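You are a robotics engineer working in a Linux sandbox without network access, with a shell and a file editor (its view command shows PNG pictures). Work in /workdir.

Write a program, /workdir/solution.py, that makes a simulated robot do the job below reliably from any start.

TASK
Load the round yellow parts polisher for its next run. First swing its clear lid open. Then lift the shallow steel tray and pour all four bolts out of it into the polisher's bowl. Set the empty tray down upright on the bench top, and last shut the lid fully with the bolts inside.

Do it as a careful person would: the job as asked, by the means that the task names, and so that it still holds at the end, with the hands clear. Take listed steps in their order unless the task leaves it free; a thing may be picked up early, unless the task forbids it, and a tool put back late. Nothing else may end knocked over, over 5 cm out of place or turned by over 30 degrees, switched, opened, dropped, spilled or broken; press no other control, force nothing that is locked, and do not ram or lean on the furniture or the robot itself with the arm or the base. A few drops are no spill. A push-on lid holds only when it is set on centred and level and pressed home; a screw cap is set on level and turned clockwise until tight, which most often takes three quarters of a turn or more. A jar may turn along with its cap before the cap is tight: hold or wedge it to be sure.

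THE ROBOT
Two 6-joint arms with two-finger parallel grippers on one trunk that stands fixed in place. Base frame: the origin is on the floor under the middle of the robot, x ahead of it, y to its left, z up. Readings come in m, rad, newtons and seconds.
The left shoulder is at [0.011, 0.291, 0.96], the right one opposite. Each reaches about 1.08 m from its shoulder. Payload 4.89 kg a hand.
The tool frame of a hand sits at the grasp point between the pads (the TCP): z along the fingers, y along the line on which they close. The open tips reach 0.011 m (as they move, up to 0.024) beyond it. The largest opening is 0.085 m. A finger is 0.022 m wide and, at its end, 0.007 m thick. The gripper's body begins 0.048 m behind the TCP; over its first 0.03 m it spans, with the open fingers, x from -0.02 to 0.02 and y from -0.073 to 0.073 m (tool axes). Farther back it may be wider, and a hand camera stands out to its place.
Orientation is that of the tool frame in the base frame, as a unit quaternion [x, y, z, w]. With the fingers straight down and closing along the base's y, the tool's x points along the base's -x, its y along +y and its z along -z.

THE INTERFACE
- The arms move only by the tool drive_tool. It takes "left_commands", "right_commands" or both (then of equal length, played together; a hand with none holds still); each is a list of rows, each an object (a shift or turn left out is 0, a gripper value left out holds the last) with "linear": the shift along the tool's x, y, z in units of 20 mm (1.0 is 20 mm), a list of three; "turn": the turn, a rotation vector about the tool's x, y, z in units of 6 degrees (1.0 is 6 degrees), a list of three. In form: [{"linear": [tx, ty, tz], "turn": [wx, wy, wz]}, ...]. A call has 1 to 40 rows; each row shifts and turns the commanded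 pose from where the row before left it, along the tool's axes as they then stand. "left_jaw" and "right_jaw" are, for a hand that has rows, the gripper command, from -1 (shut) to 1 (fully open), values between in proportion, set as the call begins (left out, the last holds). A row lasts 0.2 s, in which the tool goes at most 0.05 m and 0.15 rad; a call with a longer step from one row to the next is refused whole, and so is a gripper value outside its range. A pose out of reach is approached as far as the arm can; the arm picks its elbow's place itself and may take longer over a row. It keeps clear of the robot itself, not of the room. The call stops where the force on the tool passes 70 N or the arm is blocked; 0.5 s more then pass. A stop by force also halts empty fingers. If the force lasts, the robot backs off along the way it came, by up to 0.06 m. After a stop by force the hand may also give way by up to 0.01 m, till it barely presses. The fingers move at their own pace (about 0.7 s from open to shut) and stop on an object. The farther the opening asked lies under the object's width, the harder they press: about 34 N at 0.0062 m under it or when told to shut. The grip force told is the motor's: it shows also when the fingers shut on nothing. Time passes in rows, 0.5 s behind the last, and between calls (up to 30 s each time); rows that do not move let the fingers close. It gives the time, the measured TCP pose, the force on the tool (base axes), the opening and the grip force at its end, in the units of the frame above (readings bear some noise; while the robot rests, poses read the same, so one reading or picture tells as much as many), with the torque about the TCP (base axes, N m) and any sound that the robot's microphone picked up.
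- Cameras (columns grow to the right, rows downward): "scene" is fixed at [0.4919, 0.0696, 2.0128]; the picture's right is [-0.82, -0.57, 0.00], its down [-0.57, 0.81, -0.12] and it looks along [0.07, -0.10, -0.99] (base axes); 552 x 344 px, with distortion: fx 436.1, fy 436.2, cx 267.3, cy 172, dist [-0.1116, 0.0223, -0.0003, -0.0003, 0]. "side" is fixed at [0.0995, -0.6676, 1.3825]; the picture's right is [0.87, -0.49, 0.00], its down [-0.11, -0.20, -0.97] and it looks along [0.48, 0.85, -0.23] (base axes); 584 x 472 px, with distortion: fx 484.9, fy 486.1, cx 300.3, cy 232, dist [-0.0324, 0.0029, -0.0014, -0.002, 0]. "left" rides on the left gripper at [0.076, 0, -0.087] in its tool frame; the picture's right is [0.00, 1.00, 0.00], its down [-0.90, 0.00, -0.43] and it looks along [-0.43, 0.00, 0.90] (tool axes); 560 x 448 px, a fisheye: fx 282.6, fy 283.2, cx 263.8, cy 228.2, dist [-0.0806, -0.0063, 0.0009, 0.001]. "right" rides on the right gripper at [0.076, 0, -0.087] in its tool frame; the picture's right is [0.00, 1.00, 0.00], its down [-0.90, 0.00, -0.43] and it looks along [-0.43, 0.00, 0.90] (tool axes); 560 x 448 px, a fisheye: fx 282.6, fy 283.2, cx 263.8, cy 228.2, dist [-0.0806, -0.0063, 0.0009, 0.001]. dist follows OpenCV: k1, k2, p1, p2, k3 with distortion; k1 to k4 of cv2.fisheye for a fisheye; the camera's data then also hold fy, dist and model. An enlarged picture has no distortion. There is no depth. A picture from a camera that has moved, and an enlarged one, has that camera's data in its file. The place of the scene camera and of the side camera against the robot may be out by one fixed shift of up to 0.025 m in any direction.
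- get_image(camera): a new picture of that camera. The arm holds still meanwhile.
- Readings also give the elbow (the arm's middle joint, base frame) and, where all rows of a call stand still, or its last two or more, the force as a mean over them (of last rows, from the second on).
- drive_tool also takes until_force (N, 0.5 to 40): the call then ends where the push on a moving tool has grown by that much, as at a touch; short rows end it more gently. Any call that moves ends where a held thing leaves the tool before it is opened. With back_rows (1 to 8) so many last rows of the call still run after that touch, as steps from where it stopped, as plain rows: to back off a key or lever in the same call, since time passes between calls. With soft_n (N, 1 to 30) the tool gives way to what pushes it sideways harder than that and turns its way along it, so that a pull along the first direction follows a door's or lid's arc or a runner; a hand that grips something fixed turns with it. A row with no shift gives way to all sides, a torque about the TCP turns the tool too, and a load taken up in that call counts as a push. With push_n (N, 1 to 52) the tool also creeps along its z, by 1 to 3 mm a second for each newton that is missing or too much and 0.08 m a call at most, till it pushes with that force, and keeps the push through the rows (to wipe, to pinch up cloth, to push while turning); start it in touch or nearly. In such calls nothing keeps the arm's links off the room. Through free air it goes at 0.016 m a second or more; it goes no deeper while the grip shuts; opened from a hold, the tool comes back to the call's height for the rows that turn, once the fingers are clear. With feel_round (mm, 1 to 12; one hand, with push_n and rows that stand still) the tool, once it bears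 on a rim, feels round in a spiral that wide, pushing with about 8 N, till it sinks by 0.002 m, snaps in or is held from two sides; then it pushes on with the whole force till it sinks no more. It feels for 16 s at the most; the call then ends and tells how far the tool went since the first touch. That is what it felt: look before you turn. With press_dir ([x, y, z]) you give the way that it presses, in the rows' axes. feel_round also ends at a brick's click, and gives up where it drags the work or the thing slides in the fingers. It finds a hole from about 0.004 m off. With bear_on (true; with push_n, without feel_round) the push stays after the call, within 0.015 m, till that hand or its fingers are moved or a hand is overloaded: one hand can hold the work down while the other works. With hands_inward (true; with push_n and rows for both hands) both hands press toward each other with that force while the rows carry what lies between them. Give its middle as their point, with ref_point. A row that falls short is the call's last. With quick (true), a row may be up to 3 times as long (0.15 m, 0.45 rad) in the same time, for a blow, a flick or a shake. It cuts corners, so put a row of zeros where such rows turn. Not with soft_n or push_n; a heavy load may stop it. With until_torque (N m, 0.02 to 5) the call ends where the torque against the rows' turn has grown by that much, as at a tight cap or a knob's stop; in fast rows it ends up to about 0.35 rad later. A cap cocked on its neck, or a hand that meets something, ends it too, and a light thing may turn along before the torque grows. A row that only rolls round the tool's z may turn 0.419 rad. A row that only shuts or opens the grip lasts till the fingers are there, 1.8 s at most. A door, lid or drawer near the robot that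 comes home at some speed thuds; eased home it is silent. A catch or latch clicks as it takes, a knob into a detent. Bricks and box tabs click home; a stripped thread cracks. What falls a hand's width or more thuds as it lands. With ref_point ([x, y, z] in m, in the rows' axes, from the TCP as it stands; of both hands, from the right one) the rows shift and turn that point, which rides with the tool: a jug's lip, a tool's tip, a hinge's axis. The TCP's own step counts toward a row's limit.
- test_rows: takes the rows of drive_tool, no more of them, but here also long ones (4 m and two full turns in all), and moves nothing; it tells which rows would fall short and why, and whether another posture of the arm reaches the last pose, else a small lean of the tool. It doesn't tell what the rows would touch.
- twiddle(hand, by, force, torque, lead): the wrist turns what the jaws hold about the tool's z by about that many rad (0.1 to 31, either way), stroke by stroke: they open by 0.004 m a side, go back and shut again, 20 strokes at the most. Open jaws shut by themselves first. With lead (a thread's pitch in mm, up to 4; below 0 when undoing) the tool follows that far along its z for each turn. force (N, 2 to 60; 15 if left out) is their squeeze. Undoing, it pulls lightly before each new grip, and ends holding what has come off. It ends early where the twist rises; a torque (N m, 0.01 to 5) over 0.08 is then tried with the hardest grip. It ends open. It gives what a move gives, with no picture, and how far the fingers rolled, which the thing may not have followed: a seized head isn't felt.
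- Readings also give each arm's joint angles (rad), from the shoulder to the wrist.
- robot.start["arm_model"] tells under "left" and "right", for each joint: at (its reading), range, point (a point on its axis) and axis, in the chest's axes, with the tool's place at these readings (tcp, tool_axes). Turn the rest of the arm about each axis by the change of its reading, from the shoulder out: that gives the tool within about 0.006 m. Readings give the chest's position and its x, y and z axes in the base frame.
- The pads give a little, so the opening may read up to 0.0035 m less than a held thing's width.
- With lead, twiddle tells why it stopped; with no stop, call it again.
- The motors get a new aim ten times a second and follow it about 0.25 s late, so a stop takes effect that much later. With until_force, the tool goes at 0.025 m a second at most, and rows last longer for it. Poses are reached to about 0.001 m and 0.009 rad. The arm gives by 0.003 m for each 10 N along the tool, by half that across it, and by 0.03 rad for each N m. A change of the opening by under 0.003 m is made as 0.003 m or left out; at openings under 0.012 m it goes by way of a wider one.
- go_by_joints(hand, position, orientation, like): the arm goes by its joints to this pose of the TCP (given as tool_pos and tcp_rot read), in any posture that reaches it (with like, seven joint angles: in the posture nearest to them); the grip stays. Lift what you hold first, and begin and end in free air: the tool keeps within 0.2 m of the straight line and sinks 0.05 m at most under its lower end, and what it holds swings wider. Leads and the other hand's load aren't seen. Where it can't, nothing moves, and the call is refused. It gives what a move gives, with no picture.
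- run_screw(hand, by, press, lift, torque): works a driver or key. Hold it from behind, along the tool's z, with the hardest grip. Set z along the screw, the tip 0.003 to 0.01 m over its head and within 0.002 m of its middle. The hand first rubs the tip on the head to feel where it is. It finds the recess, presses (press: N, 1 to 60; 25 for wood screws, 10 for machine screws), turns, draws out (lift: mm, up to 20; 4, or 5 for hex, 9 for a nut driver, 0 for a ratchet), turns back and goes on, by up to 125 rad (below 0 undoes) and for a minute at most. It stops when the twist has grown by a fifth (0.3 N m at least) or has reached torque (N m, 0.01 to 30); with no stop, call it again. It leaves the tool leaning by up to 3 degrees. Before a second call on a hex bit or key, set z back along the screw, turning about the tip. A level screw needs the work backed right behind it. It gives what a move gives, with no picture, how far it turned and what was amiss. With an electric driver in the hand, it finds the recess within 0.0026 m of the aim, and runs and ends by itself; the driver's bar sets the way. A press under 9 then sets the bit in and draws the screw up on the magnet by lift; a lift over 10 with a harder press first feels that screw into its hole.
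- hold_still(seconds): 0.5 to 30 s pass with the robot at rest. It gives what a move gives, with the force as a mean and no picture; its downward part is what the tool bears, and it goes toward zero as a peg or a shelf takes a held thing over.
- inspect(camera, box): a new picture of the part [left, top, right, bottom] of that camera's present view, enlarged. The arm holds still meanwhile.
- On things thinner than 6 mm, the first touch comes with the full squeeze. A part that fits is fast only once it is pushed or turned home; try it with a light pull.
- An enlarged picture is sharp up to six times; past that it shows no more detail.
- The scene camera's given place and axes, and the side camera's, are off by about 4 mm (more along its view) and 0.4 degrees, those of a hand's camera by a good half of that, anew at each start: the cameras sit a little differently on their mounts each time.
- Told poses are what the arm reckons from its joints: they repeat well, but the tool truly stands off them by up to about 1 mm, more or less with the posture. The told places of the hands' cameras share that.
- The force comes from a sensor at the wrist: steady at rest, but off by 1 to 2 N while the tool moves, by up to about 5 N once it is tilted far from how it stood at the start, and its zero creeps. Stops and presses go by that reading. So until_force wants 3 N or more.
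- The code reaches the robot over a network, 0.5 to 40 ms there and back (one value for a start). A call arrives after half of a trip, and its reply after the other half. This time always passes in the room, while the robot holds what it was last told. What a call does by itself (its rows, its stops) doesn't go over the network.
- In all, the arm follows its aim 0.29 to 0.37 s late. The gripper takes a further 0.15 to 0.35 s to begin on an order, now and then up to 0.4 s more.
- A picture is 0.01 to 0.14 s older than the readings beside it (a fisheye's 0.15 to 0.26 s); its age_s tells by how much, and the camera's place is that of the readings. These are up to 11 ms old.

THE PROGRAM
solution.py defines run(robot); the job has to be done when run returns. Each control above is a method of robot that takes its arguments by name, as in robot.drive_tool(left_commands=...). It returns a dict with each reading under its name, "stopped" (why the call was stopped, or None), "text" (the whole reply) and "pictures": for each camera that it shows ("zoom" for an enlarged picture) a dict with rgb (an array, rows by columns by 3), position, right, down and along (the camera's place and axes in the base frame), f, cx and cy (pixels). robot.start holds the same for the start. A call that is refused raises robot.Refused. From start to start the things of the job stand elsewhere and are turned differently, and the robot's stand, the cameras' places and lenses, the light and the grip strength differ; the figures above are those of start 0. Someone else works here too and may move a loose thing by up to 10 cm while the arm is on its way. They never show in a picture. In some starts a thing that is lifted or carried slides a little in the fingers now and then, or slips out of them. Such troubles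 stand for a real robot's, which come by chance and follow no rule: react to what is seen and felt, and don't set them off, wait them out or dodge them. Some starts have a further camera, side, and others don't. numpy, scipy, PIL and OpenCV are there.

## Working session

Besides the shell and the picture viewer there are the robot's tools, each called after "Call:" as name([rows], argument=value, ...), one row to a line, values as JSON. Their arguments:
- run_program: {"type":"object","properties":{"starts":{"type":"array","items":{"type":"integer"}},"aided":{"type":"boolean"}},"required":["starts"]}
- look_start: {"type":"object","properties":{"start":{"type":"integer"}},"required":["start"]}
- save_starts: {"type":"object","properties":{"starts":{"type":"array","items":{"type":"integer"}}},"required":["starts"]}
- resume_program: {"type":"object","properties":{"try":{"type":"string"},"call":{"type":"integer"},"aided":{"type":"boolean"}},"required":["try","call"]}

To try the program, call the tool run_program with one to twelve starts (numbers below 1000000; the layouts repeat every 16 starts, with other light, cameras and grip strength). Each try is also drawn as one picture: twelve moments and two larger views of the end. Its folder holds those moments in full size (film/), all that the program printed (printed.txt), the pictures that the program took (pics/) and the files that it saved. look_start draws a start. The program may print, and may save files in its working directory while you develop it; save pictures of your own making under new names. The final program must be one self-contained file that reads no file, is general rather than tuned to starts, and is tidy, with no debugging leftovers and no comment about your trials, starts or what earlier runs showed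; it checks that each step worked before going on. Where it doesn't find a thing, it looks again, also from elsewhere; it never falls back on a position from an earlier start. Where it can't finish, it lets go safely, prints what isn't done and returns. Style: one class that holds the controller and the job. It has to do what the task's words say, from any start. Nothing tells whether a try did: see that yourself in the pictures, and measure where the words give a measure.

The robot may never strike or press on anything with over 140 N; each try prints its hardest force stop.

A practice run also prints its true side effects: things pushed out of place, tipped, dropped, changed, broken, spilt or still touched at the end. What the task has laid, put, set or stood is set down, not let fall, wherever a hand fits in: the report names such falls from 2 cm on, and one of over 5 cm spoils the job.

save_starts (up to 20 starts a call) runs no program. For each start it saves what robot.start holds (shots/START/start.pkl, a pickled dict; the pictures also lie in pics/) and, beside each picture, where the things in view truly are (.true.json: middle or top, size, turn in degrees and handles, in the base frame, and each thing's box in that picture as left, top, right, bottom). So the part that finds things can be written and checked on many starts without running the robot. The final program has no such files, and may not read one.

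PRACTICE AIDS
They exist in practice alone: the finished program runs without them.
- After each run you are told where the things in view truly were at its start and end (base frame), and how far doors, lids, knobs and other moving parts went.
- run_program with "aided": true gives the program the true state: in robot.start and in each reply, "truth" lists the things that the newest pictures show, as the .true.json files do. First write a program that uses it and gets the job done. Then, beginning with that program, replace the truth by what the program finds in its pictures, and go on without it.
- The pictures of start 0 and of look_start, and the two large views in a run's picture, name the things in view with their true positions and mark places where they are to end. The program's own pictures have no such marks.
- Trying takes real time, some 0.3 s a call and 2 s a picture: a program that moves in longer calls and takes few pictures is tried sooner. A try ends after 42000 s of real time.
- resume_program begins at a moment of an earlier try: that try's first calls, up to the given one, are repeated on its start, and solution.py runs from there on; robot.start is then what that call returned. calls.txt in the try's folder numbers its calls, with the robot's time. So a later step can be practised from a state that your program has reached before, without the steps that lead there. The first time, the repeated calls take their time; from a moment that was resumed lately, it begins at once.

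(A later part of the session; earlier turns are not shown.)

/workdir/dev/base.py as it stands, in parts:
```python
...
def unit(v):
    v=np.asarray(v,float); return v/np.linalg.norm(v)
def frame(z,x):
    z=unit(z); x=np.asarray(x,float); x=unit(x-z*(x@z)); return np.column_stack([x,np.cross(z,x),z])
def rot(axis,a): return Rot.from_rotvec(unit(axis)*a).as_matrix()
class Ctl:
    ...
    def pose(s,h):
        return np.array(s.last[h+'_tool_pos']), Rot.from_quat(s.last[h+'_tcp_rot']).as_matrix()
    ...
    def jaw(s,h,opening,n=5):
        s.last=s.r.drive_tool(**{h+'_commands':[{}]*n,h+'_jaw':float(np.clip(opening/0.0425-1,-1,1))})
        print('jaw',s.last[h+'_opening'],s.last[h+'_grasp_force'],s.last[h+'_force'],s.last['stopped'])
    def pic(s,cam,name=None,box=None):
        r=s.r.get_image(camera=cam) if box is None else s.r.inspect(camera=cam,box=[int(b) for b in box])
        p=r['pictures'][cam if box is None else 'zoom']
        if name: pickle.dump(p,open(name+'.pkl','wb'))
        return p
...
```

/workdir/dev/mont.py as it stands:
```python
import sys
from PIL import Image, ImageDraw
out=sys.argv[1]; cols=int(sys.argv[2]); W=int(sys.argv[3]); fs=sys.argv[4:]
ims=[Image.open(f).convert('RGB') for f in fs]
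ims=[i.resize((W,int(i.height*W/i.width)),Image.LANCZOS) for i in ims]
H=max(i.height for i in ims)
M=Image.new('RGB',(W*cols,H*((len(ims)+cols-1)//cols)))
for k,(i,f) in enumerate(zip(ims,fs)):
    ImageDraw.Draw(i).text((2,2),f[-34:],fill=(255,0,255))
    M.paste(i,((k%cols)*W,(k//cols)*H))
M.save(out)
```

Call:
run_program(starts=[2], aided=true)

```text
start 2: the program ran to its end; ended at 55 s after 34 calls; force stops 0; side effects: none; picture: runs/003_start2/film.png
truly, at the start (base frame, m): polisher lid middle [0.811, 0.08, 1.049], turned to -0.0 degrees (shut 0.0, open 95.0); steel parts tray middle [0.555, -0.077, 0.912], turned 179.0 degrees; polisher bowl top [0.82, 0.08, 0.984], turned -90.0 degrees; cover bolt middle [0.615, -0.056, 0.907], turned -91.0 degrees; cover bolt middle [0.593, -0.056, 0.907], turned -85.0 degrees; cover bolt middle [0.571, -0.055, 0.907], turned -91.0 degrees; cover bolt middle [0.549, -0.055, 0.907], turned -85.0 degrees; wash bench top top [0.725, 0.5, 0.9], turned -90.0 degrees
truly, at the end (base frame, m): polisher lid middle [0.812, 0.083, 1.06], turned to 5.3 degrees (shut 0.0, open 95.0); steel parts tray middle [0.555, -0.077, 0.912], turned 179.0 degrees; cover bolt middle [0.615, -0.056, 0.907], turned -91.0 degrees; cover bolt middle [0.593, -0.056, 0.907], turned -85.0 degrees; cover bolt middle [0.571, -0.055, 0.907], turned -91.0 degrees; wash bench top top [0.725, 0.5, 0.9], turned -90.0 degrees; polisher disc middle [0.821, 0.083, 0.981], turned to 0.3 degrees (shut 0.0, open 360.0); polisher switch middle [0.705, 0.083, 0.929], turned to -12.0 degrees (shut -12.0, open 12.0); disc polisher middle [0.825, 0.083, 0.973], turned -90.0 degrees; dull axle nut middle [0.55, 0.175, 0.908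], turned -90.0 degrees; gummed jet block middle [0.55, 0.265, 0.922], turned -70.0 degrees; disc polisher plug middle [0.987, -0.04, 1.07], turned -90.0 degrees; disc polisher cord middle [0.958, -0.022, 0.943]; ultrasonic cleaner plug middle [0.987, 0.31, 1.07], turned -90.0 degrees; ultrasonic start key middle [0.711, 0.41, 0.924], slid to -0.0 (shut 0.0, open 0.004); ultrasonic cleaner cord middle [0.967, 0.34, 0.94]
truly, parts that move: polisher lid turns from 0 (shut) to 95 (open) degrees: -0 at the start, -0 to 95 on the way, 5.3 at the end; polisher switch turns from -12 (shut) to 12 (open) degrees: -12 at the start, -12 to -12 on the way, -12 at the end; polisher disc turns from 0 (shut) to 360 (open) degrees: -0 at the start, -0 to 0.4 on the way, 0.3 at the end; ultrasonic start key slides from 0 (shut) to 4 (open) mm: -0 at the start, -0 to -0 on the way, -0 at the end; eight millimetre o-rings drawer slides from 0 (shut) to 115 (open) mm: 0 at the start, 0 to 0 on the way, 0 at the end; eighteen millimetre o-rings drawer slides from 0 (shut) to 115 (open) mm: -0 at the start, -0 to -0 on the way, -0 at the end
0.0011] 0.12 F [7.5, -6.1, -5.2] M [-0.11, 0.19, -0.48] op 0.05 None 16.6
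30 chest axes: [[1.0, 0.0, -0.0003], [0.0, 1.0, 0.0003], [0.0003, -0.0003, 1.0]]
left err [ 0.0008 -0.0007 -0.0039] 0.43 F [9.6, -7.6, -9.9] M [-0.09, 0.28, -0.49] op 0.05 None 18.5
45 chest axes: [[1.0, 0.0, -0.0005], [0.0, 1.0, 0.0003], [0.0005, -0.0003, 1.0]]
[(48.4, [[0.774, 0.08, 1.225]])]
left err [ 0.0006  0.0022 -0.0037] 0.73 F [10.2, -3.1, -16.1] M [-0.08, 0.48, -0.47] op 0.05 None 20.4
left err [-0.0006  0.003   0.0022] 0.85 F [6.7, 1.6, -21.8] M [-0.16, 0.46, -0.22] op 0.05 None 22.3
left err [-0.0036 -0.0004  0.0112] 0.95 F [2.4, 1.0, -18.6] M [-0.01, 0.27, -0.23] op 0.05 None 24.9
[(94.0, [[0.946, 0.081, 1.284]])]
left err [-0.007  -0.0001  0.0113] 1.34 F [-8.8, 2.0, -4.2] M [-0.07, 0.2, -0.38] op 0.05 None 25.8
left err [-0.0019  0.0007  0.0098] 1.31 F [-6.8, 1.2, 12.2] M [-0.17, -0.08, -0.17] op 0.05 None 26.7
left err [-0.0004 -0.0001 -0.0019] 0.7 F [-8.8, 1.9, 9.8] M [-0.14, 0.2, -0.28] op 0.0496 None 27.6
left err [ 0.0011 -0.0012 -0.003 ] 0.6 F [-8.8, 1.0, 5.0] M [-0.22, 0.17, -0.22] op 0.0496 None 29.1
[(95.0, [[0.956, 0.08, 1.283]])]
jaw 0.0848 0.0 [3.0, 1.8, -0.1] None
left err [ 0.0108  0.0009 -0.0176] 0.72 F [2.9, 1.6, -0.6] M [-0.1, 0.02, -0.25] op 0.0848 None 34.4
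[(94.9, [[0.951, 0.08, 1.284]])]
left err [-0.0007  0.     -0.0002] 0.44 F [3.1, 1.2, -0.8] M [-0.07, 0.0, -0.19] op 0.0848 None 39.2
jaw 0.0496 16.7 [2.5, -0.9, -0.6] None
left err [ 0.0063  0.0026 -0.0008] 1.03 F [19.4, 5.5, 0.0] M [-0.22, -0.18, -0.24] op 0.05 None 49.4
[(5.3, [[0.7, 0.083, 1.072]])]
jaw 0.0853 0.1 [2.7, 1.2, 0.1] None
clock: 52.6
left_tool_pos: [0.7034, 0.0826, 1.0901]
left_tcp_rot: [-0.004, 0.815, 0.002, 0.58]
left_force: [2.7, 1.2, 0.1]
left_mean force: [2.91, 1.2, -0.04]
left_moment: [-0.09, 0.1, -0.17]
left_opening: 0.0853
left_grasp_force: 0.1
left_joint angles: [0.433, 0.469, 0.0, 1.836, 3.512, 1.986, 0.155]
left_elbow: [0.2318, 0.3329, 1.3391]
right_tool_pos: [0.2999, -0.4499, 1.3496]
right_tcp_rot: [0.0, 1.0, 0.001, -0.001]
right_force: [-0.7, -0.2, -0.4]
right_mean force: [-0.53, -0.11, -0.37]
right_moment: [0.04, -0.1, 0.0]
right_opening: 0.0853
right_grasp_force: 0.1
right_joint angles: [-0.712, -0.48, 0.0, 1.344, 0.862, 1.571, -0.712]
right_elbow: [-0.084, -0.286, 1.337]
left joints allow a turn about the tool's z of: [3.142, -2.793]
chest position: [-0.0, 0.0002, 0.9601]
chest axes: [[1.0, 0.0, 0.0], [0.0, 1.0, 0.0], [0.0, 0.0, 1.0]]
[(5.3, [[0.7, 0.083, 1.072]])]
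```

```bash
cd /workdir && head -8 runs/003_start2/printed.txt; ls runs/003_start2/pics/*.png | grep -v 000_; python3 dev/mont.py pics/m.png 3 500 $(ls runs/003_start2/pics/*.png | grep -v 000_ | grep -v scene) $(ls runs/003_start2/pics/*scene.png | sed -n 5p)
```

```text
right err [ 0.0001  0.0003 -0.0006] 0.23 F [-0.7, -0.6, -0.3] M [0.09, -0.1, 0.0] op 0.0853 None 3.1
left err [ 0.0004 -0.0001 -0.0002] 0.12 F [3.6, 2.1, 0.2] M [-0.13, 0.16, -0.31] op 0.0853 None 7.2
left err [-0.      0.0004  0.0001] 0.16 F [3.4, 2.1, -0.4] M [-0.15, 0.08, -0.31] op 0.0853 None 10.5
jaw 0.05 18.3 [3.6, -1.6, 1.0] None
left err [-0.0004 -0.0007 -0.0009] 0.5 F [4.3, -4.1, -3.5] M [-0.08, 0.05, -0.42] op 0.05 None 14.7
15 chest axes: [[1.0, 0.0, -0.0001], [0.0, 1.0, 0.0002], [0.0001, -0.0002, 1.0]]
left err [ 0.0014 -0.0006 -0.0011] 0.12 F [7.5, -6.1, -5.2] M [-0.11, 0.19, -0.48] op 0.05 None 16.6
30 chest axes: [[1.0, 0.0, -0.0003], [0.0, 1.0, 0.0003], [0.0003, -0.0003, 1.0]]
runs/003_start2/pics/005_left.png
runs/003_start2/pics/009_left.png
runs/003_start2/pics/014_scene.png
runs/003_start2/pics/019_scene.png
runs/003_start2/pics/024_scene.png
runs/003_start2/pics/025_left.png
runs/003_start2/pics/030_scene.png
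runs/003_start2/pics/031_left.png
runs/003_start2/pics/032_side.png
runs/003_start2/pics/037_scene.png
runs/003_start2/pics/041_scene.png
```

View /workdir/pics/m.png

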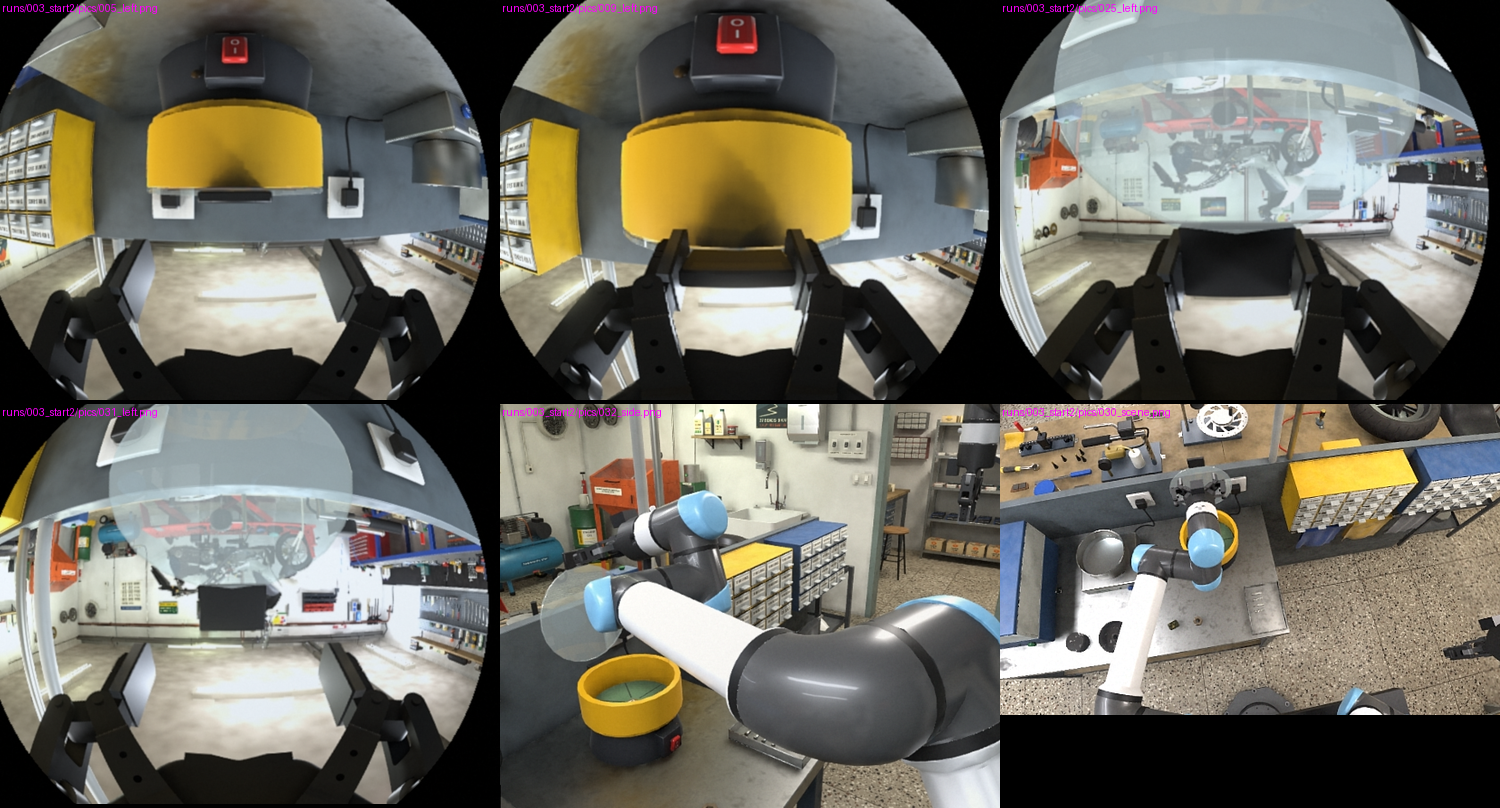

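```bash
cd /workdir && cat > dev/plan.py <<'EOF'
import sys; sys.path.insert(0,'/workdir/dev')
from base import *
import json,glob,itertools,time
RNG=np.array([[-2.96706, 2.96706], [-1.65806, 1.95477], [0.03491, 2.86234], [-1.15192, 4.76475], [-2.96706, 2.96706], [-3.05433, 3.05433]])
R0=np.array([[-1,0,0],[0,0,1],[0,1,0.]])
def ik(hand,P,R,s=1):
    m=np.array([1,1 if hand=='right' else -1,1.])
    P=P*m; R=R*m[:,None]*m
    base=np.array([0.06,-0.42,0.96])
    W=P-0.242*R[:,:,2]-base
    rho=np.maximum(np.hypot(W[:,0],W[:,1]),0.135)
    q1=np.arctan2(W[:,1],W[:,0])-np.arcsin(0.134/rho)
    Z=Rot.from_euler('z',q1).as_matrix()
    Q=Z.transpose(0,2,1)@R@R0.T
    q5=s*np.arccos(np.clip(Q[:,1,1],-1,1)); phi=np.arctan2(-s*Q[:,0,1],-s*Q[:,2,1]); q6=np.arctan2(-s*Q[:,1,0],s*Q[:,1,2])
    r=np.sqrt(rho**2-0.134**2)-0.1*np.cos(phi); h=W[:,2]+0.1*np.sin(phi)
    q3=np.arccos(np.clip((r*r+h*h-0.425**2-0.392**2)/(2*0.425*0.392),-1,1))
    q2=np.arctan2(r,h)-np.arctan2(0.392*np.sin(q3),0.425+0.392*np.cos(q3))
    q4=(q2+q3-phi+1.335)%(2*np.pi)-1.335
    o=np.zeros_like(r)
    loc=lambda a,b,c:((Z@np.stack([a,b+o,c],1)[...,None])[...,0]+base)*m
    el=loc(0.425*np.sin(q2),0.007,0.425*np.cos(q2)); w1=loc(r,0.007,h); w2=loc(r,0.134,h); wc=(W+base)*m
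    return np.stack([q1,q2,q3,q4,q5,q6],1),(el,w1,w2,wc)
def env(X,C):
    d=X-C; x,y,z=d[...,0],d[...,1],d[...,2]; r=np.hypot(x,y)
    def solid(*g):
        g=np.stack(g); return np.linalg.norm(np.maximum(g,0),axis=0)+np.minimum(g.max(0),0)
    return np.min([solid(r-0.105,z),solid(r-0.13,z+0.09),solid(0.105-x,abs(y)-0.11,z-0.245),solid(0.15-x,z-0.16),
                   solid(-0.13-x,0.2-y,z-0.03),solid(-0.04-x,y+0.26,z-0.16),z+0.147],axis=0)
HAND=np.array([[0,.04,-.06,.025],[0,-.04,-.06,.025],[0,0,-.11,.045],[0,0,-.17,.045],[.08,0,-.097,.03]])
def margins(hand,P,R,C,s=1):
    q,(el,w1,w2,wc)=ik(hand,P,R,s)
    jm=np.minimum(q-RNG[:,0],RNG[:,1]-q); jm[:,4]=np.minimum(abs(q[:,4]),np.pi-abs(q[:,4]))-0.2; jm[:,2]-=0.2
    jump=np.abs(np.diff(np.unwrap(q,axis=0)-q,axis=0)).max() if len(q)>1 else 0
    H=P[:,None]+HAND[:,:3]@R.transpose(0,2,1)
    ch=(env(H,C)-HAND[:,3]).min()
    A=np.stack([(el+w1)/2,el*.25+w1*.75,w1,w2,wc],1)
    ca=(env(A,C)-0.07).min()
    return (jm.min() if jump<1 else -1),ch,ca,q
def tray_pts(hu,hv):
    t=np.linspace(-1,1,19)
    e=np.vstack([np.c_[t*hu,0*t+hv],np.c_[t*hu,0*t-hv],np.c_[0*t+hu,t*hv],np.c_[0*t-hu,t*hv]])
    return np.vstack([np.c_[e,0*e[:,0]],np.c_[e,0*e[:,0]-0.025]])
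def plans(T,yaw,C,alphas=(30,45),top=135,branches=(1,)):
    out=[]
    up=np.array([0,0,1.])
    for hand,k,side,al,s in itertools.product(['left','right'],range(4),[1,-1],alphas,branches):
        # tray frame: x along the gripped wall, the way the fingers point
        F=Rot.from_euler('z',yaw+k*np.pi/2).as_matrix(); hu,hv=(0.09,0.065) if k%2==0 else (0.065,0.09)
        a=np.radians(al); G=frame([np.sin(a),0,-np.cos(a)],up); g=np.array([0,-side*hv,0.002])
        Pp=np.array([T+F@g+[0,0,h] for h in (0,0.05,0.1,0.16)]); Rp=np.array([F@G]*4)
        jm,ch,ca,qp=margins(hand,Pp,Rp,C,s)
        if jm<0.05 or ch<0.005 or ca<0.02: continue
        lip=np.array([hu,side*hv,0]); e=unit([1,side,0]); ax=np.cross(up,e)
        th=np.radians(np.linspace(0,top,19))
        Tl=Rot.from_rotvec(th[:,None]*ax).as_matrix()
        zt=Tl@G[:,2]; az=np.unwrap(np.arctan2(zt[:,1],zt[:,0]))
        sh=np.array([0.06,0.42 if hand=='left' else -0.42])
        for a0,a1 in itertools.product(np.radians(np.arange(-90,91,15)),repeat=2):
            if abs(a0-a1)>np.radians(91): continue
            Fs=Rot.from_euler('z',np.linspace(a0,a1,len(th))-az).as_matrix()@Tl
            d=Fs@np.cross(ax,up) if False else Rot.from_euler('z',np.linspace(a0,a1,len(th))-az).apply(e)
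            L=C-0.015*d+up*np.interp(th,np.radians([0,45,90]),[0.05,0.02,0.0])[:,None]
            P=L+Fs@(g-lip); R=Fs@G
            tp=L[:,None]+(tray_pts(hu,hv)-lip)@Fs.transpose(0,2,1)-C
            cl=0.105-tp[...,0].max()
            if cl<0.02: continue
            y0=np.arctan2(F[1,0],F[0,0]); y1=y0+(a0-y0+np.pi)%(2*np.pi)-np.pi
            t=np.linspace(0,1,8)
            Pc=Pp[-1]+(P[0]-Pp[-1])*t[:,None]; Rc=Rot.from_euler('z',y0+(y1-y0)*t).as_matrix()@G
            m=margins(hand,np.vstack([Pp,Pc,P]),np.vstack([Rp,Rc,R]),C,s)
            if m[0]<0.05 or m[1]<0.005 or m[2]<0.02: continue
            out.append((min(m[0],0.4)/0.4+min(m[1],.03)/.03+min(m[2],0.06)/.06+min(cl,.05)/.05+(k%2==0)-0.02*np.abs(np.diff(m[3],axis=0)).sum(),hand,k,side,al,s,int(round(np.degrees(y0))),int(round(np.degrees(a0))),int(round(np.degrees(a1))),np.round(m[:3],3),round(cl,3)))
    return sorted(out,key=lambda o:-o[0])
def truth(s):
    T={}
    for f in glob.glob(f'/workdir/shots/{s}/pics/*.true.json'):
        for t in json.load(open(f))['things']: T.setdefault(t['name'],t)
    return T
if __name__=='__main__':
    print(ik('left',np.array([[0.7034, 0.0826, 1.0901]]),Rot.from_quat([[-0.004, 0.815, 0.002, 0.58]]).as_matrix())[0])
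    for s in range(16):
        T=truth(s); C=np.array(T['polisher lid']['pivot'])-[0.11,0,0.005]; t=T['steel parts tray']
        t0=time.time();o=plans(np.r_[t['centre'][:2],0.925],np.radians(t['yaw']),C)
        print(s,len(o),len({x[1:4] for x in o}),round(time.time()-t0,1),[ (round(float(x[0]),2),)+x[1:] for x in o[:1]])
EOF
python3 dev/plan.py
```

```text
[[0.4329 0.4696 1.8365 3.5107 1.9862 0.155 ]]
0 0 0 0.4 []
1 0 0 0.4 []
2 0 0 0.4 []
3 0 0 0.4 []
4 0 0 0.5 []
5 0 0 0.4 []
6 0 0 0.4 []
7 0 0 0.4 []
8 0 0 0.5 []
9 0 0 0.5 []
10 0 0 0.4 []
11 0 0 0.3 []
12 0 0 0.4 []
13 0 0 0.4 []
14 0 0 0.3 []
15 0 0 0.5 []
```

```bash
cd /workdir && cat > dev/t.py <<'EOF'
import sys; sys.path.insert(0,'/workdir/dev')
from plan import *
C=np.array([0.77,0.03,1.047]); up=np.array([0,0,1.])
hand='right'; top=135
for side in (1,-1):
  for s in (1,-1):
    al=45;hu,hv=0.09,0.065
    a=np.radians(al); G=frame([np.sin(a),0,-np.cos(a)],up); g=np.array([0,-side*hv,0.002])
    lip=np.array([hu,side*hv,0]); e=unit([1,side,0]); ax=np.cross(up,e)
    th=np.radians(np.linspace(0,top,7))
    Tl=Rot.from_rotvec(th[:,None]*ax).as_matrix()
    zt=Tl@G[:,2]; az=np.unwrap(np.arctan2(zt[:,1],zt[:,0]))
    a0=a1=0.3
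    Fs=Rot.from_euler('z',np.linspace(a0,a1,len(th))-az).as_matrix()@Tl
    d=Rot.from_euler('z',np.linspace(a0,a1,len(th))-az).apply(e)
    L=C-0.015*d+up*np.interp(th,np.radians([0,45,90]),[0.05,0.02,0.0])[:,None]
    P=L+Fs@(g-lip); R=Fs@G
    tp=L[:,None]+(tray_pts(hu,hv)-lip)@Fs.transpose(0,2,1)-C
    m=margins(hand,P,R,C,s); print(side,s,m[:3],tp[...,0].max()); print(np.c_[m[3],P,R[:,:,2],np.degrees(az)])
EOF
python3 dev/t.py
```

```text
1 1 (np.float64(-0.015013600805515726), np.float64(-0.01657901988021123), np.float64(0.051322040862402246)) 0.13057327204295144
[[   0.198     0.251     1.7743    2.8081    1.4987    3.0693    0.7154   -0.1341    1.099     0.6755    0.209    -0.7071    0.    ]
 [   0.1894    0.4069    1.3068    2.2759    1.5117    2.5182    0.7879   -0.1295    1.1434    0.5115    0.1582   -0.8446  -24.059 ]
 [   0.267     0.6825    0.7781    2.0084    1.5536    1.8276    0.8618   -0.0574    1.1784    0.4977    0.154    -0.8536  -61.3249]
 [   0.3718    0.6677    0.8596    2.2747    1.6196    1.3385    0.8471    0.018     1.2015    0.6503    0.2012   -0.7325  -87.7342]
 [   0.4577    0.5563    1.2296    2.8277    1.7073    1.0347    0.7911    0.0529    1.2026    0.8273    0.2559   -0.5     -99.7356]
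 [   0.5334    0.5657    1.4839    3.4226    1.7998    0.7737    0.7315    0.0683    1.19      0.9377    0.2901   -0.1913 -104.3753]
 [   0.5956    0.7319    1.5466    4.0028    1.8631    0.4853    0.6826    0.0795    1.1556    0.945     0.2923    0.1464 -104.6388]]
1 -1 (-1, np.float64(-0.01657901988021123), np.float64(0.06596444897656814)) 0.13057327204295144
[[   0.198     0.5105    1.0352   -0.8131   -1.4987   -0.0722    0.7154   -0.1341    1.099     0.6755    0.209    -0.7071    0.    ]
 [   0.1894    1.0245    0.        4.7282   -1.5117   -0.6234    0.7879   -0.1295    1.1434    0.5115    0.1582   -0.8446  -24.059 ]
 [   0.267     1.0483    0.        4.7377   -1.5536   -1.314     0.8618   -0.0574    1.1784    0.4977    0.154    -0.8536  -61.3249]
 [   0.3718    1.025     0.        4.9141   -1.6196   -1.8031    0.8471    0.018     1.2015    0.6503    0.2012   -0.7325  -87.7342]
 [   0.4577    1.0049    0.       -1.0949   -1.7073   -2.1069    0.7911    0.0529    1.2026    0.8273    0.2559   -0.5     -99.7356]
 [   0.5334    0.553     0.9855   -0.23     -1.7998   -2.3679    0.7315    0.0683    1.19      0.9377    0.2901   -0.1913 -104.3753]
 [   0.5956    0.4376    1.4604    0.4807   -1.8631   -2.6562    0.6826    0.0795    1.1556    0.945     0.2923    0.1464 -104.6388]]
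-1 1 (np.float64(0.0025489042102160298), np.float64(0.031969955637942395), np.float64(0.05122454713497973)) 0.11453577580953789
[[  0.6813   0.4742   1.4509   2.6733   1.8371  -2.8653   0.6323   0.1346   1.099    0.6755   0.209   -0.7071   0.    ]
 [  0.6464   0.6682   0.895    2.1008   1.7536  -2.3157   0.6947   0.1717   1.1434   0.5115   0.1582  -0.8446  24.059 ]
 [  0.552    0.9776   0.2375   1.7489   1.7011  -1.6394   0.7964   0.154    1.1784   0.4977   0.154   -0.8536  61.3249]
 [  0.4638   0.7331   0.7474   2.2225   1.682   -1.1654   0.8269   0.0834   1.2015   0.6503   0.2012  -0.7325  87.7342]
 [  0.4104   0.5315   1.269    2.8451   1.6663  -0.9      0.8003   0.0231   1.2026   0.8273   0.2559  -0.5     99.7356]
 [  0.3688   0.4912   1.605    3.4741   1.6384  -0.7151   0.7598  -0.0234   1.19     0.9377   0.2901  -0.1913 104.3753]
 [  0.3256   0.6279   1.7484   4.0941   1.5962  -0.5337   0.7258  -0.0602   1.1556   0.945    0.2923   0.1464 104.6388]]
-1 -1 (-1, np.float64(0.031969955637942395), np.float64(0.08554036773312942)) 0.11453577580953789
[[  0.6813   0.902    0.3719  -1.1194  -1.8371   0.2763   0.6323   0.1346   1.099    0.6755   0.209   -0.7071   0.    ]
 [  0.6464   1.0829   0.       4.7621  -1.7536   0.8259   0.6947   0.1717   1.1434   0.5115   0.1582  -0.8446  24.059 ]
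 [  0.552    1.0807   0.       4.7562  -1.7011   1.5022   0.7964   0.154    1.1784   0.4977   0.154   -0.8536  61.3249]
 [  0.4638   1.0367   0.       4.9203  -1.682    1.9762   0.8269   0.0834   1.2015   0.6503   0.2012  -0.7325  87.7342]
 [  0.4104   0.9978   0.      -1.0992  -1.6663   2.2416   0.8003   0.0231   1.2026   0.8273   0.2559  -0.5     99.7356]
 [  0.3688   0.4531   1.1374  -0.1733  -1.6384   2.4265   0.7598  -0.0234   1.19     0.9377   0.2901  -0.1913 104.3753]
 [  0.3256   0.3064   1.6464   0.529   -1.5962   2.6079   0.7258  -0.0602   1.1556   0.945    0.2923   0.1464 104.6388]]
```

```bash
cd /workdir && python3 - <<'EOF'
import re
s=open('dev/plan.py').read()
i=s.index('def plans'); j=s.index('def truth')
s=s[:i]+'''def plans(T,yaw,C,alphas=(0,20,40),top=135,branches=(1,),skews=(45,)):
    out=[]
    up=np.array([0,0,1.])
    for hand,k,side,al,s,sk,cam in itertools.product(['left','right'],range(4),[1,-1],alphas,branches,skews,[1,-1]):
        if cam<0 and al>20: continue
        F=Rot.from_euler('z',yaw+k*np.pi/2).as_matrix(); hu,hv=(0.09,0.065) if k%2==0 else (0.065,0.09)
        a=np.radians(al); G=frame([np.sin(a),0,-np.cos(a)],[cam,0,0]); g=np.array([0,-side*hv,0.002])
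        Pp=np.array([T+F@g+[0,0,h] for h in (0,0.05,0.1,0.16)]); Rp=np.array([F@G]*4)
        jm,ch,ca,qp=margins(hand,Pp,Rp,C,s)
        if jm<0.05 or ch<0.005 or ca<0.02: continue
        lip=np.array([hu,side*hv,0]); ea=side*np.radians(sk); e=np.array([np.cos(ea),np.sin(ea),0]); ax=np.cross(up,e)
        th=np.radians(np.linspace(0,top,13))
        Tl=Rot.from_rotvec(th[:,None]*ax).as_matrix()
        for a0,da in itertools.product(np.radians(np.arange(-180,180,15)),np.radians([-90,-60,-30,0,30,60,90])):
            az=np.linspace(a0,a0+da,len(th))
            Fs=Rot.from_euler('z',az-ea).as_matrix()@Tl
            d=np.c_[np.cos(az),np.sin(az),0*az]
            L=C-0.015*d+up*np.interp(th,np.radians([0,45,90]),[0.05,0.02,0.0])[:,None]
            P=L+Fs@(g-lip); R=Fs@G
            tp=L[:,None]+(TP[k%2]-lip)@Fs.transpose(0,2,1)-C
            cl=0.105-tp[...,0].max()
            if cl<0.015: continue
            y0=np.arctan2(F[1,0],F[0,0]); dy=(a0-ea-y0+np.pi)%(2*np.pi)-np.pi
            for y1 in (y0+dy,y0+dy-np.sign(dy)*2*np.pi):
                t=np.linspace(0,1,8)
                Pc=Pp[-1]+(P[0]-Pp[-1])*t[:,None]; Rc=Rot.from_euler('z',y0+(y1-y0)*t).as_matrix()@G
                m=margins(hand,np.vstack([Pp,Pc,P]),np.vstack([Rp,Rc,R]),C,s)
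                if m[0]<0.05 or m[1]<0.005 or m[2]<0.02: continue
                out.append((min(m[0],0.4)/0.4+min(m[1],.03)/.03+min(m[2],0.06)/.06+min(cl,.04)/.04+(k%2==0)-0.03*np.abs(np.diff(m[3],axis=0)).sum(),hand,k,side,al,cam,s,sk,int(round(np.degrees(y0))),int(round(np.degrees(a0))),int(round(np.degrees(da))),np.round(m[:3],3),round(float(cl),3)))
    return sorted(out,key=lambda o:-o[0])
TP=[tray_pts(.09,.065),tray_pts(.065,.09)]
'''+s[j:]
open('dev/plan.py','w').write(s)
EOF
python3 dev/plan.py
```

```text
[[0.4329 0.4696 1.8365 3.5107 1.9862 0.155 ]]
0 0 0 0.8 []
1 0 0 0.8 []
2 0 0 0.8 []
3 0 0 0.8 []
4 0 0 0.8 []
5 0 0 0.7 []
6 0 0 0.7 []
7 0 0 0.8 []
8 0 0 0.8 []
9 0 0 0.8 []
10 0 0 0.8 []
11 0 0 0.6 []
12 0 0 0.8 []
13 0 0 0.8 []
14 0 0 0.6 []
15 0 0 0.8 []
```

```bash
cd /workdir && cat > dev/t.py <<'EOF'
import sys; sys.path.insert(0,'/workdir/dev')
import plan
from plan import *
om=plan.margins
log=[]
def mm(hand,P,R,C,s=1):
    m=om(hand,P,R,C,s); log.append((len(P),)+m[:3]); return m
plan.margins=mm
T=truth(0); C=np.array(T['polisher lid']['pivot'])-[0.11,0,0.005]; t=T['steel parts tray']
o=plans(np.r_[t['centre'][:2],0.925],np.radians(t['yaw']),C)
L=np.array(log); print(len(L),(L[:,0]==4).sum()); print(L[L[:,0]==4][:10]); print(L[L[:,0]>4][:10])
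EOF
python3 dev/t.py
```

```text
80 80
[[ 4.      1.0344  0.0131  0.0743]
 [ 4.      0.4911  0.0131  0.0743]
 [ 4.      0.7651  0.0067  0.0645]
 [ 4.      0.3999  0.0067  0.0645]
 [ 4.      0.3272 -0.0034  0.0457]
 [ 4.      0.928   0.062   0.1622]
 [ 4.      0.3     0.062   0.1622]
 [ 4.      0.8814  0.0584  0.1299]
 [ 4.      0.234   0.0584  0.1299]
 [ 4.      0.4936  0.048   0.0997]]
[]
```

```bash
cd /workdir && sed -i 's/L=C-0.015\*d+up/L=C+[-0.02,0,0]-0.015*d+up/; s/skews=(45,)/skews=(30,45,60)/' dev/plan.py && python3 dev/plan.py
```

```text
[[0.4329 0.4696 1.8365 3.5107 1.9862 0.155 ]]
0 14 6 6.9 [(3.62, 'right', 2, -1, 40, 1, 1, 60, -63, -60, -90, array([0.391, 0.019, 0.02 ]), 0.041)]
1 8 3 6.2 [(3.9, 'right', 2, -1, 40, 1, 1, 45, -11, -45, -90, array([0.404, 0.048, 0.035]), 0.026)]
2 4 1 7.0 [(3.77, 'left', 2, 1, 40, 1, 1, 60, -1, 75, 90, array([0.45 , 0.037, 0.023]), 0.027)]
3 14 6 6.5 [(4.01, 'right', 2, -1, 40, 1, 1, 60, -33, -60, -90, array([0.395, 0.048, 0.021]), 0.041)]
4 18 6 7.2 [(4.02, 'right', 2, -1, 40, 1, 1, 60, -25, -60, -90, array([0.391, 0.048, 0.02 ]), 0.041)]
5 18 6 5.7 [(4.0, 'left', 0, 1, 40, 1, 1, 60, 24, 60, 90, array([0.381, 0.048, 0.02 ]), 0.041)]
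6 7 2 6.3 [(3.88, 'right', 0, -1, 40, 1, 1, 45, -25, -45, -90, array([0.404, 0.048, 0.035]), 0.026)]
7 1 1 6.6 [(1.56, 'left', 1, 1, 40, 1, 1, 60, -4, 45, 90, array([0.159, 0.005, 0.038]), 0.027)]
8 16 6 7.6 [(4.0, 'right', 2, -1, 40, 1, 1, 60, -51, -60, -90, array([0.391, 0.048, 0.02 ]), 0.041)]
9 9 5 7.5 [(3.82, 'right', 2, -1, 40, 1, 1, 45, -97, -45, -90, array([0.404, 0.048, 0.035]), 0.026)]
10 5 4 6.6 [(3.41, 'right', 2, -1, 40, 1, 1, 45, -29, -30, -90, array([0.221, 0.048, 0.027]), 0.031)]
11 11 5 5.2 [(4.04, 'right', 2, -1, 40, 1, 1, 60, -5, -60, -90, array([0.395, 0.048, 0.021]), 0.041)]
12 11 6 6.7 [(3.71, 'left', 0, 1, 40, 1, 1, 45, 9, 60, 90, array([0.471, 0.038, 0.035]), 0.017)]
13 7 3 6.6 [(3.75, 'left', 0, 1, 40, 1, 1, 60, 23, 75, 90, array([0.4  , 0.037, 0.022]), 0.027)]
14 12 5 4.9 [(3.71, 'left', 2, 1, 40, 1, 1, 45, 21, 60, 90, array([0.408, 0.038, 0.035]), 0.017)]
15 18 7 6.7 [(4.05, 'right', 2, -1, 40, 1, 1, 60, -28, -60, -90, array([0.446, 0.048, 0.022]), 0.041)]
```

```bash
cd /workdir && cat > dev/e3.py <<'EOF'
R0=np.array([[-1,0,0],[0,0,1],[0,1,0.]])
def ik(hand,P,R,s=1):
    m=np.array([1,1 if hand=='right' else -1,1.])
    P=P*m; R=R*m[:,None]*m
    base=np.array([0.06,-0.42,0.96])
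    W=P-0.242*R[:,:,2]-base
    rho=np.maximum(np.hypot(W[:,0],W[:,1]),0.135)
    q1=np.arctan2(W[:,1],W[:,0])-np.arcsin(0.134/rho)
    Z=Rot.from_euler('z',q1).as_matrix()
    Q=Z.transpose(0,2,1)@R@R0.T
    q5=s*np.arccos(np.clip(Q[:,1,1],-1,1)); phi=np.arctan2(-s*Q[:,0,1],-s*Q[:,2,1]); q6=np.arctan2(-s*Q[:,1,0],s*Q[:,1,2])
    r=np.sqrt(rho**2-0.134**2)-0.1*np.cos(phi); h=W[:,2]+0.1*np.sin(phi)
    q3=np.arccos(np.clip((r*r+h*h-0.425**2-0.392**2)/(2*0.425*0.392),-1,1))
    q2=np.arctan2(r,h)-np.arctan2(0.392*np.sin(q3),0.425+0.392*np.cos(q3))
    q4=(q2+q3-phi+1.335)%(2*np.pi)-1.335
    return np.stack([q1,q2,q3,q4,q5,q6],1)
def fk(hand,q):
    m=np.array([1,1 if hand=='right' else -1,1.]); q1,q2,q3,q4,q5,q6=q; phi=q2+q3-q4
    Z=rot([0,0,1],q1); R=Z@Rot.from_euler('YXY',[phi,-q5,q6]).as_matrix()@R0
    W=Z@[0.425*np.sin(q2)+0.392*np.sin(q2+q3)+0.1*np.cos(phi),0.134,0.425*np.cos(q2)+0.392*np.cos(q2+q3)-0.1*np.sin(phi)]
    return (W+[0.06,-0.42,0.96]+0.242*R[:,2])*m,R*m[:,None]*m
class C2(Ctl):
    def __init__(s,robot):
        Ctl.__init__(s,robot); s.aim={h:Ctl.pose(s,h) for h in('left','right')}
    def rows(s,h,path,step=0.03,turn=0.1):
        s.pose=lambda h:s.aim[h]
        r=Ctl.rows(s,h,path,step,turn); del s.pose
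        return r
    def go(s,h,path,**kw):
        r=Ctl.go(s,h,path,**kw)
        s.aim[h]=s.pose(h) if r['stopped'] else (np.array(path[-1][0],float),path[-1][1])
        for l in r['text'].split('\n'):
            if not l.startswith(('left','right','chest','clock')): print('   >>',l)
        return r
    def joints(s,h,p,R):
        q0=ik(h,s.aim[h][0][None],s.aim[h][1][None])[0]; q1=ik(h,np.array(p)[None],R[None])[0]
        n=int(np.abs(q1-q0).max()/0.1)+1
        return s.go(h,[fk(h,q0+(q1-q0)*t) for t in np.linspace(0,1,n+1)[1:]],step=0.045,turn=0.14)
def things(r):
    tr=r['truth']; return tr if isinstance(tr,list) else tr['things']
def run(robot):
    c=C2(robot); up=np.array([0,0,1.])
    T={t['name']:t for t in things(robot.start)}
    piv=np.array(T['polisher lid']['pivot']); C=piv-[0.11,0,0.005]
    def show(cam='scene'):
        for t in things(robot.get_image(camera=cam)):
            if t['name'] in('polisher lid','steel parts tray','cover bolt','disc polisher'): print('     ',t['name'],t['centre'],t.get('now'),t.get('yaw'),t.get('tilt'))
    D=frame([0,0,-1],[-1,0,0])
    c.go('right',[([0.3,-0.45,1.35],D)])
    b=np.radians(20)
    R=frame([np.cos(b),0,-np.sin(b)],[0,0,-1])
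    g=np.array([-0.236,0,-0.002])
    at=lambda a:piv+rot([0,1,0],np.radians(a))@g
    c.go('left',[(at(0)+[-0.07,0,0.15],R),(at(0)+[-0.07,0,0.03],R)])
    c.go('left',[(at(0),R)],step=0.01)
    c.jaw('left',0.048)
    for a0 in range(0,90,15):
        c.go('left',[(at(a),R) for a in np.arange(a0+2.5,a0+15.1,2.5)])
    c.go('left',[(at(92),R)])
    c.jaw('left',0.085)
    c.go('left',[(at(92)-0.1*R[:,2],R)])
    c.joints('left',[0.3,0.45,1.35],D)
    show()
    t=T['steel parts tray']; Tc=np.r_[t['centre'][:2],0.925]
    h='right';k=2;side=-1;a=np.radians(40);sk=45;a0=np.radians(-45);da=np.radians(-90)
    F=rot(up,np.radians(t['yaw'])+k*np.pi/2); hu,hv=0.09,0.065
    G=frame([np.sin(a),0,-np.cos(a)],[1,0,0]); g=np.array([-0.01,-side*hv,0.007])
    p=Tc+F@g; R=F@G
    c.joints(h,p+[0,0,0.2],R)
    c.go(h,[(p+[0,0,0.06],R)],jaw=0.026/0.0425-1)
    robot.hold_still(seconds=0.5); c.pic(h,'pre')
    c.go(h,[(p,R)],step=0.01,until_force=6)
    c.pic(h,'down')
    c.jaw(h,0,7)
    c.go(h,[(p+[0,0,0.02],R)],step=0.005)
    print(robot.hold_still(seconds=1)['text'])
    c.pic(h,'held'); show()
    c.go(h,[(p+[0,0,0.16],R)],step=0.015)
    lip=np.array([hu,side*hv,0]); ea=side*np.radians(sk); e=np.array([np.cos(ea),np.sin(ea),0]); ax=np.cross(up,e)
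    def pour(th):
        az=a0+da*min(th,135)/135; Fs=rot(up,az-ea)@rot(ax,np.radians(th))
        L=C+[-0.02,0,0]-0.015*np.array([np.cos(az),np.sin(az),0])+up*np.interp(th,[0,45,90],[0.05,0.03,0.0])
        return L+Fs@(g-lip),Fs@G
    c.go(h,[pour(0)],step=0.015,turn=0.05)
    th=0
    for t1 in (20,30,45,90,100,110,120,130):
        c.go(h,[pour(x) for x in np.arange(th+2.5,t1+0.1,2.5)]); th=t1
        robot.hold_still(seconds=0.5); print(t1); show(h)
    c.pic('side')
    c.go(h,[pour(x) for x in np.arange(th-5,-0.1,-5)])
    c.go(h,[(p+[0,0,0.16],R),(p+[0,0,0.015],R)],step=0.02,turn=0.07)
    c.pic(h,'back'); show()
    c.go(h,[(p+[0,0,-0.01],R)],step=0.002,until_force=4)
    c.jaw(h,0.026)
    c.go(h,[(p+[0,0,0.15],R)])
    c.joints(h,C+[-0.07,0,0.17],frame([0.2,0,-1],[-1,0,0]))
    robot.hold_still(seconds=0.5); c.pic(h,'bowl');show()
EOF
cat dev/base.py dev/e3.py > solution.py
```

```text
(no output)
```

Call:
run_program(starts=[1], aided=true)

```text
start 1: the program ran to its end; ended at 111 s after 65 calls; force stops 0; side effects: none; picture: runs/004_start1/film.png
truly, at the start (base frame, m): polisher lid middle [0.761, 0.03, 1.049], turned to -0.0 degrees (shut 0.0, open 95.0); steel parts tray middle [0.496, 0.076, 0.912], turned 169.0 degrees; polisher bowl top [0.77, 0.03, 0.984], turned -90.0 degrees; cover bolt middle [0.559, 0.086, 0.907], turned -101.0 degrees; cover bolt middle [0.537, 0.091, 0.907], turned -95.0 degrees; cover bolt middle [0.516, 0.095, 0.907], turned -101.0 degrees; cover bolt middle [0.494, 0.099, 0.907], turned -95.0 degrees; wash bench top top [0.675, 0.45, 0.9], turned -90.0 degrees
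truly, at the end (base frame, m): polisher lid middle [0.895, 0.031, 1.171], turned to 95.0 degrees (shut 0.0, open 95.0); steel parts tray middle [0.497, 0.077, 0.912], turned 169.0 degrees; polisher bowl top [0.779, 0.031, 0.984], turned -90.0 degrees; cover bolt middle [0.753, -0.032, 0.989], turned -84.0 degrees; cover bolt middle [0.772, -0.008, 0.987], turned -59.0 degrees; cover bolt middle [0.734, 0.011, 0.988], turned -21.0 degrees; cover bolt middle [0.727, 0.005, 0.992], turned -75.0 degrees; wash bench top top [0.675, 0.45, 0.9], turned -90.0 degrees; polisher disc middle [0.779, 0.031, 0.981], turned to -0.0 degrees (shut 0.0, open 360.0); disc polisher middle [0.783, 0.031, 0.973], turned -90.0 degrees; polisher switch middle [0.662, 0.031, 0.929], turned to -12.0 degrees (shut -12.0, open 12.0); disc polisher plug middle [0.937, -0.09, 1.07], turned -90.0 degrees; ultrasonic cleaner plug middle [0.937, 0.26, 1.07], turned -90.0 degrees; disc polisher cord middle [0.912, -0.073, 0.943]; dull axle nut middle [0.528, 0.2, 0.908], turned -90.0 degrees; eight millimetre o-rings drawer middle [0.868, -0.334, 1.108], slid to 0.0 (shut 0.0, open 0.115)
truly, parts that move: polisher lid turns from 0 (shut) to 95 (open) degrees: -0 at the start, -0 to 95 on the way, 95 at the end; polisher switch turns from -12 (shut) to 12 (open) degrees: -12 at the start, -12 to -12 on the way, -12 at the end; polisher disc turns from 0 (shut) to 360 (open) degrees: -0 at the start, -0 to 0.1 on the way, -0 at the end; ultrasonic start key slides from 0 (shut) to 4 (open) mm: -0 at the start, -0 to -0 on the way, -0 at the end; eight millimetre o-rings drawer slides from 0 (shut) to 115 (open) mm: 0 at the start, 0 to 0 on the way, 0 at the end; eighteen millimetre o-rings drawer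 slides from 0 (shut) to 115 (open) mm: -0 at the start, -0 to -0 on the way, -0 at the end; twenty millimetre oil seals drawer slides from 0 (shut) to 115 (open) mm: 0 at the start, 0 to 0 on the way, 0 at the end
[0.895, 0.031, 1.171] 95.0 None None
      steel parts tray [0.72, 0.016, 1.148] None 171.0 120
      cover bolt [0.753, -0.032, 0.989] None -84.0 0
      cover bolt [0.772, -0.008, 0.987] None -59.0 174
      cover bolt [0.734, 0.011, 0.988] None -21.0 60
      cover bolt [0.727, 0.005, 0.992] None -75.0 12
      disc polisher [0.783, 0.031, 0.973] None -90.0 0
right err [-0.0005  0.0008 -0.0005] 0.14 F [0.0, -1.3, -0.8] M [-0.32, 0.26, 0.21] op 0.0032 None 80.4
130
      polisher lid [0.895, 0.031, 1.171] 95.0 None None
      steel parts tray [0.707, 0.006, 1.139] None 171.0 130
      cover bolt [0.753, -0.032, 0.989] None -84.0 0
      cover bolt [0.772, -0.008, 0.987] None -59.0 174
      cover bolt [0.734, 0.011, 0.988] None -21.0 60
      cover bolt [0.727, 0.005, 0.992] None -75.0 12
      disc polisher [0.783, 0.031, 0.973] None -90.0 0
right err [-0.0011 -0.0003 -0.0005] 0.17 F [-2.5, -0.2, -1.8] M [0.12, -0.2, 0.0] op 0.0032 None 93.2
right err [-0.0015  0.0009 -0.0004] 0.22 F [-3.0, 0.4, -2.1] M [0.07, -0.33, 0.0] op 0.0032 None 97.0
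      polisher lid [0.895, 0.031, 1.171] 95.0 None None
      steel parts tray [0.496, 0.078, 0.927] None 169.0 1
      cover bolt [0.753, -0.032, 0.989] None -84.0 0
      cover bolt [0.772, -0.008, 0.987] None -59.0 174
      cover bolt [0.734, 0.011, 0.988] None -21.0 60
      cover bolt [0.727, 0.005, 0.992] None -75.0 12
      disc polisher [0.783, 0.031, 0.973] None -90.0 0
right err [-0.0008  0.0005  0.0103] 0.14 F [-3.0, 0.3, -0.9] M [-0.04, -0.22, 0.0] op 0.0028 stopped in row 11 (right hand): the force on the tool changed by as much as was asked; the commanded pose now lies on the row's line, as far along as the tool got 99.7
   >> stopped in row 11 (right hand): the force on the tool changed by as much as was asked; the commanded pose now lies on the row's line, as far along as the tool got
jaw 0.026 0.1 [-2.8, 0.3, 0.8] None
right err [ 0.0001 -0.     -0.0006] 0.35 F [-2.3, 0.3, 0.4] M [-0.09, -0.24, -0.02] op 0.026 None 103.7
right err [ 0.0009 -0.0005 -0.002 ] 0.24 F [-0.9, 0.6, 0.7] M [-0.1, -0.12, -0.03] op 0.026 None 109.7
      polisher lid [0.895, 0.031, 1.171] 95.0 None None
      steel parts tray [0.497, 0.077, 0.912] None 169.0 0
      cover bolt [0.753, -0.032, 0.989] None -84.0 0
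      cover bolt [0.772, -0.008, 0.987] None -59.0 174
      cover bolt [0.734, 0.011, 0.988] None -21.0 60
      cover bolt [0.727, 0.005, 0.992] None -75.0 12
      disc polisher [0.783, 0.031, 0.973] None -90.0 0
```

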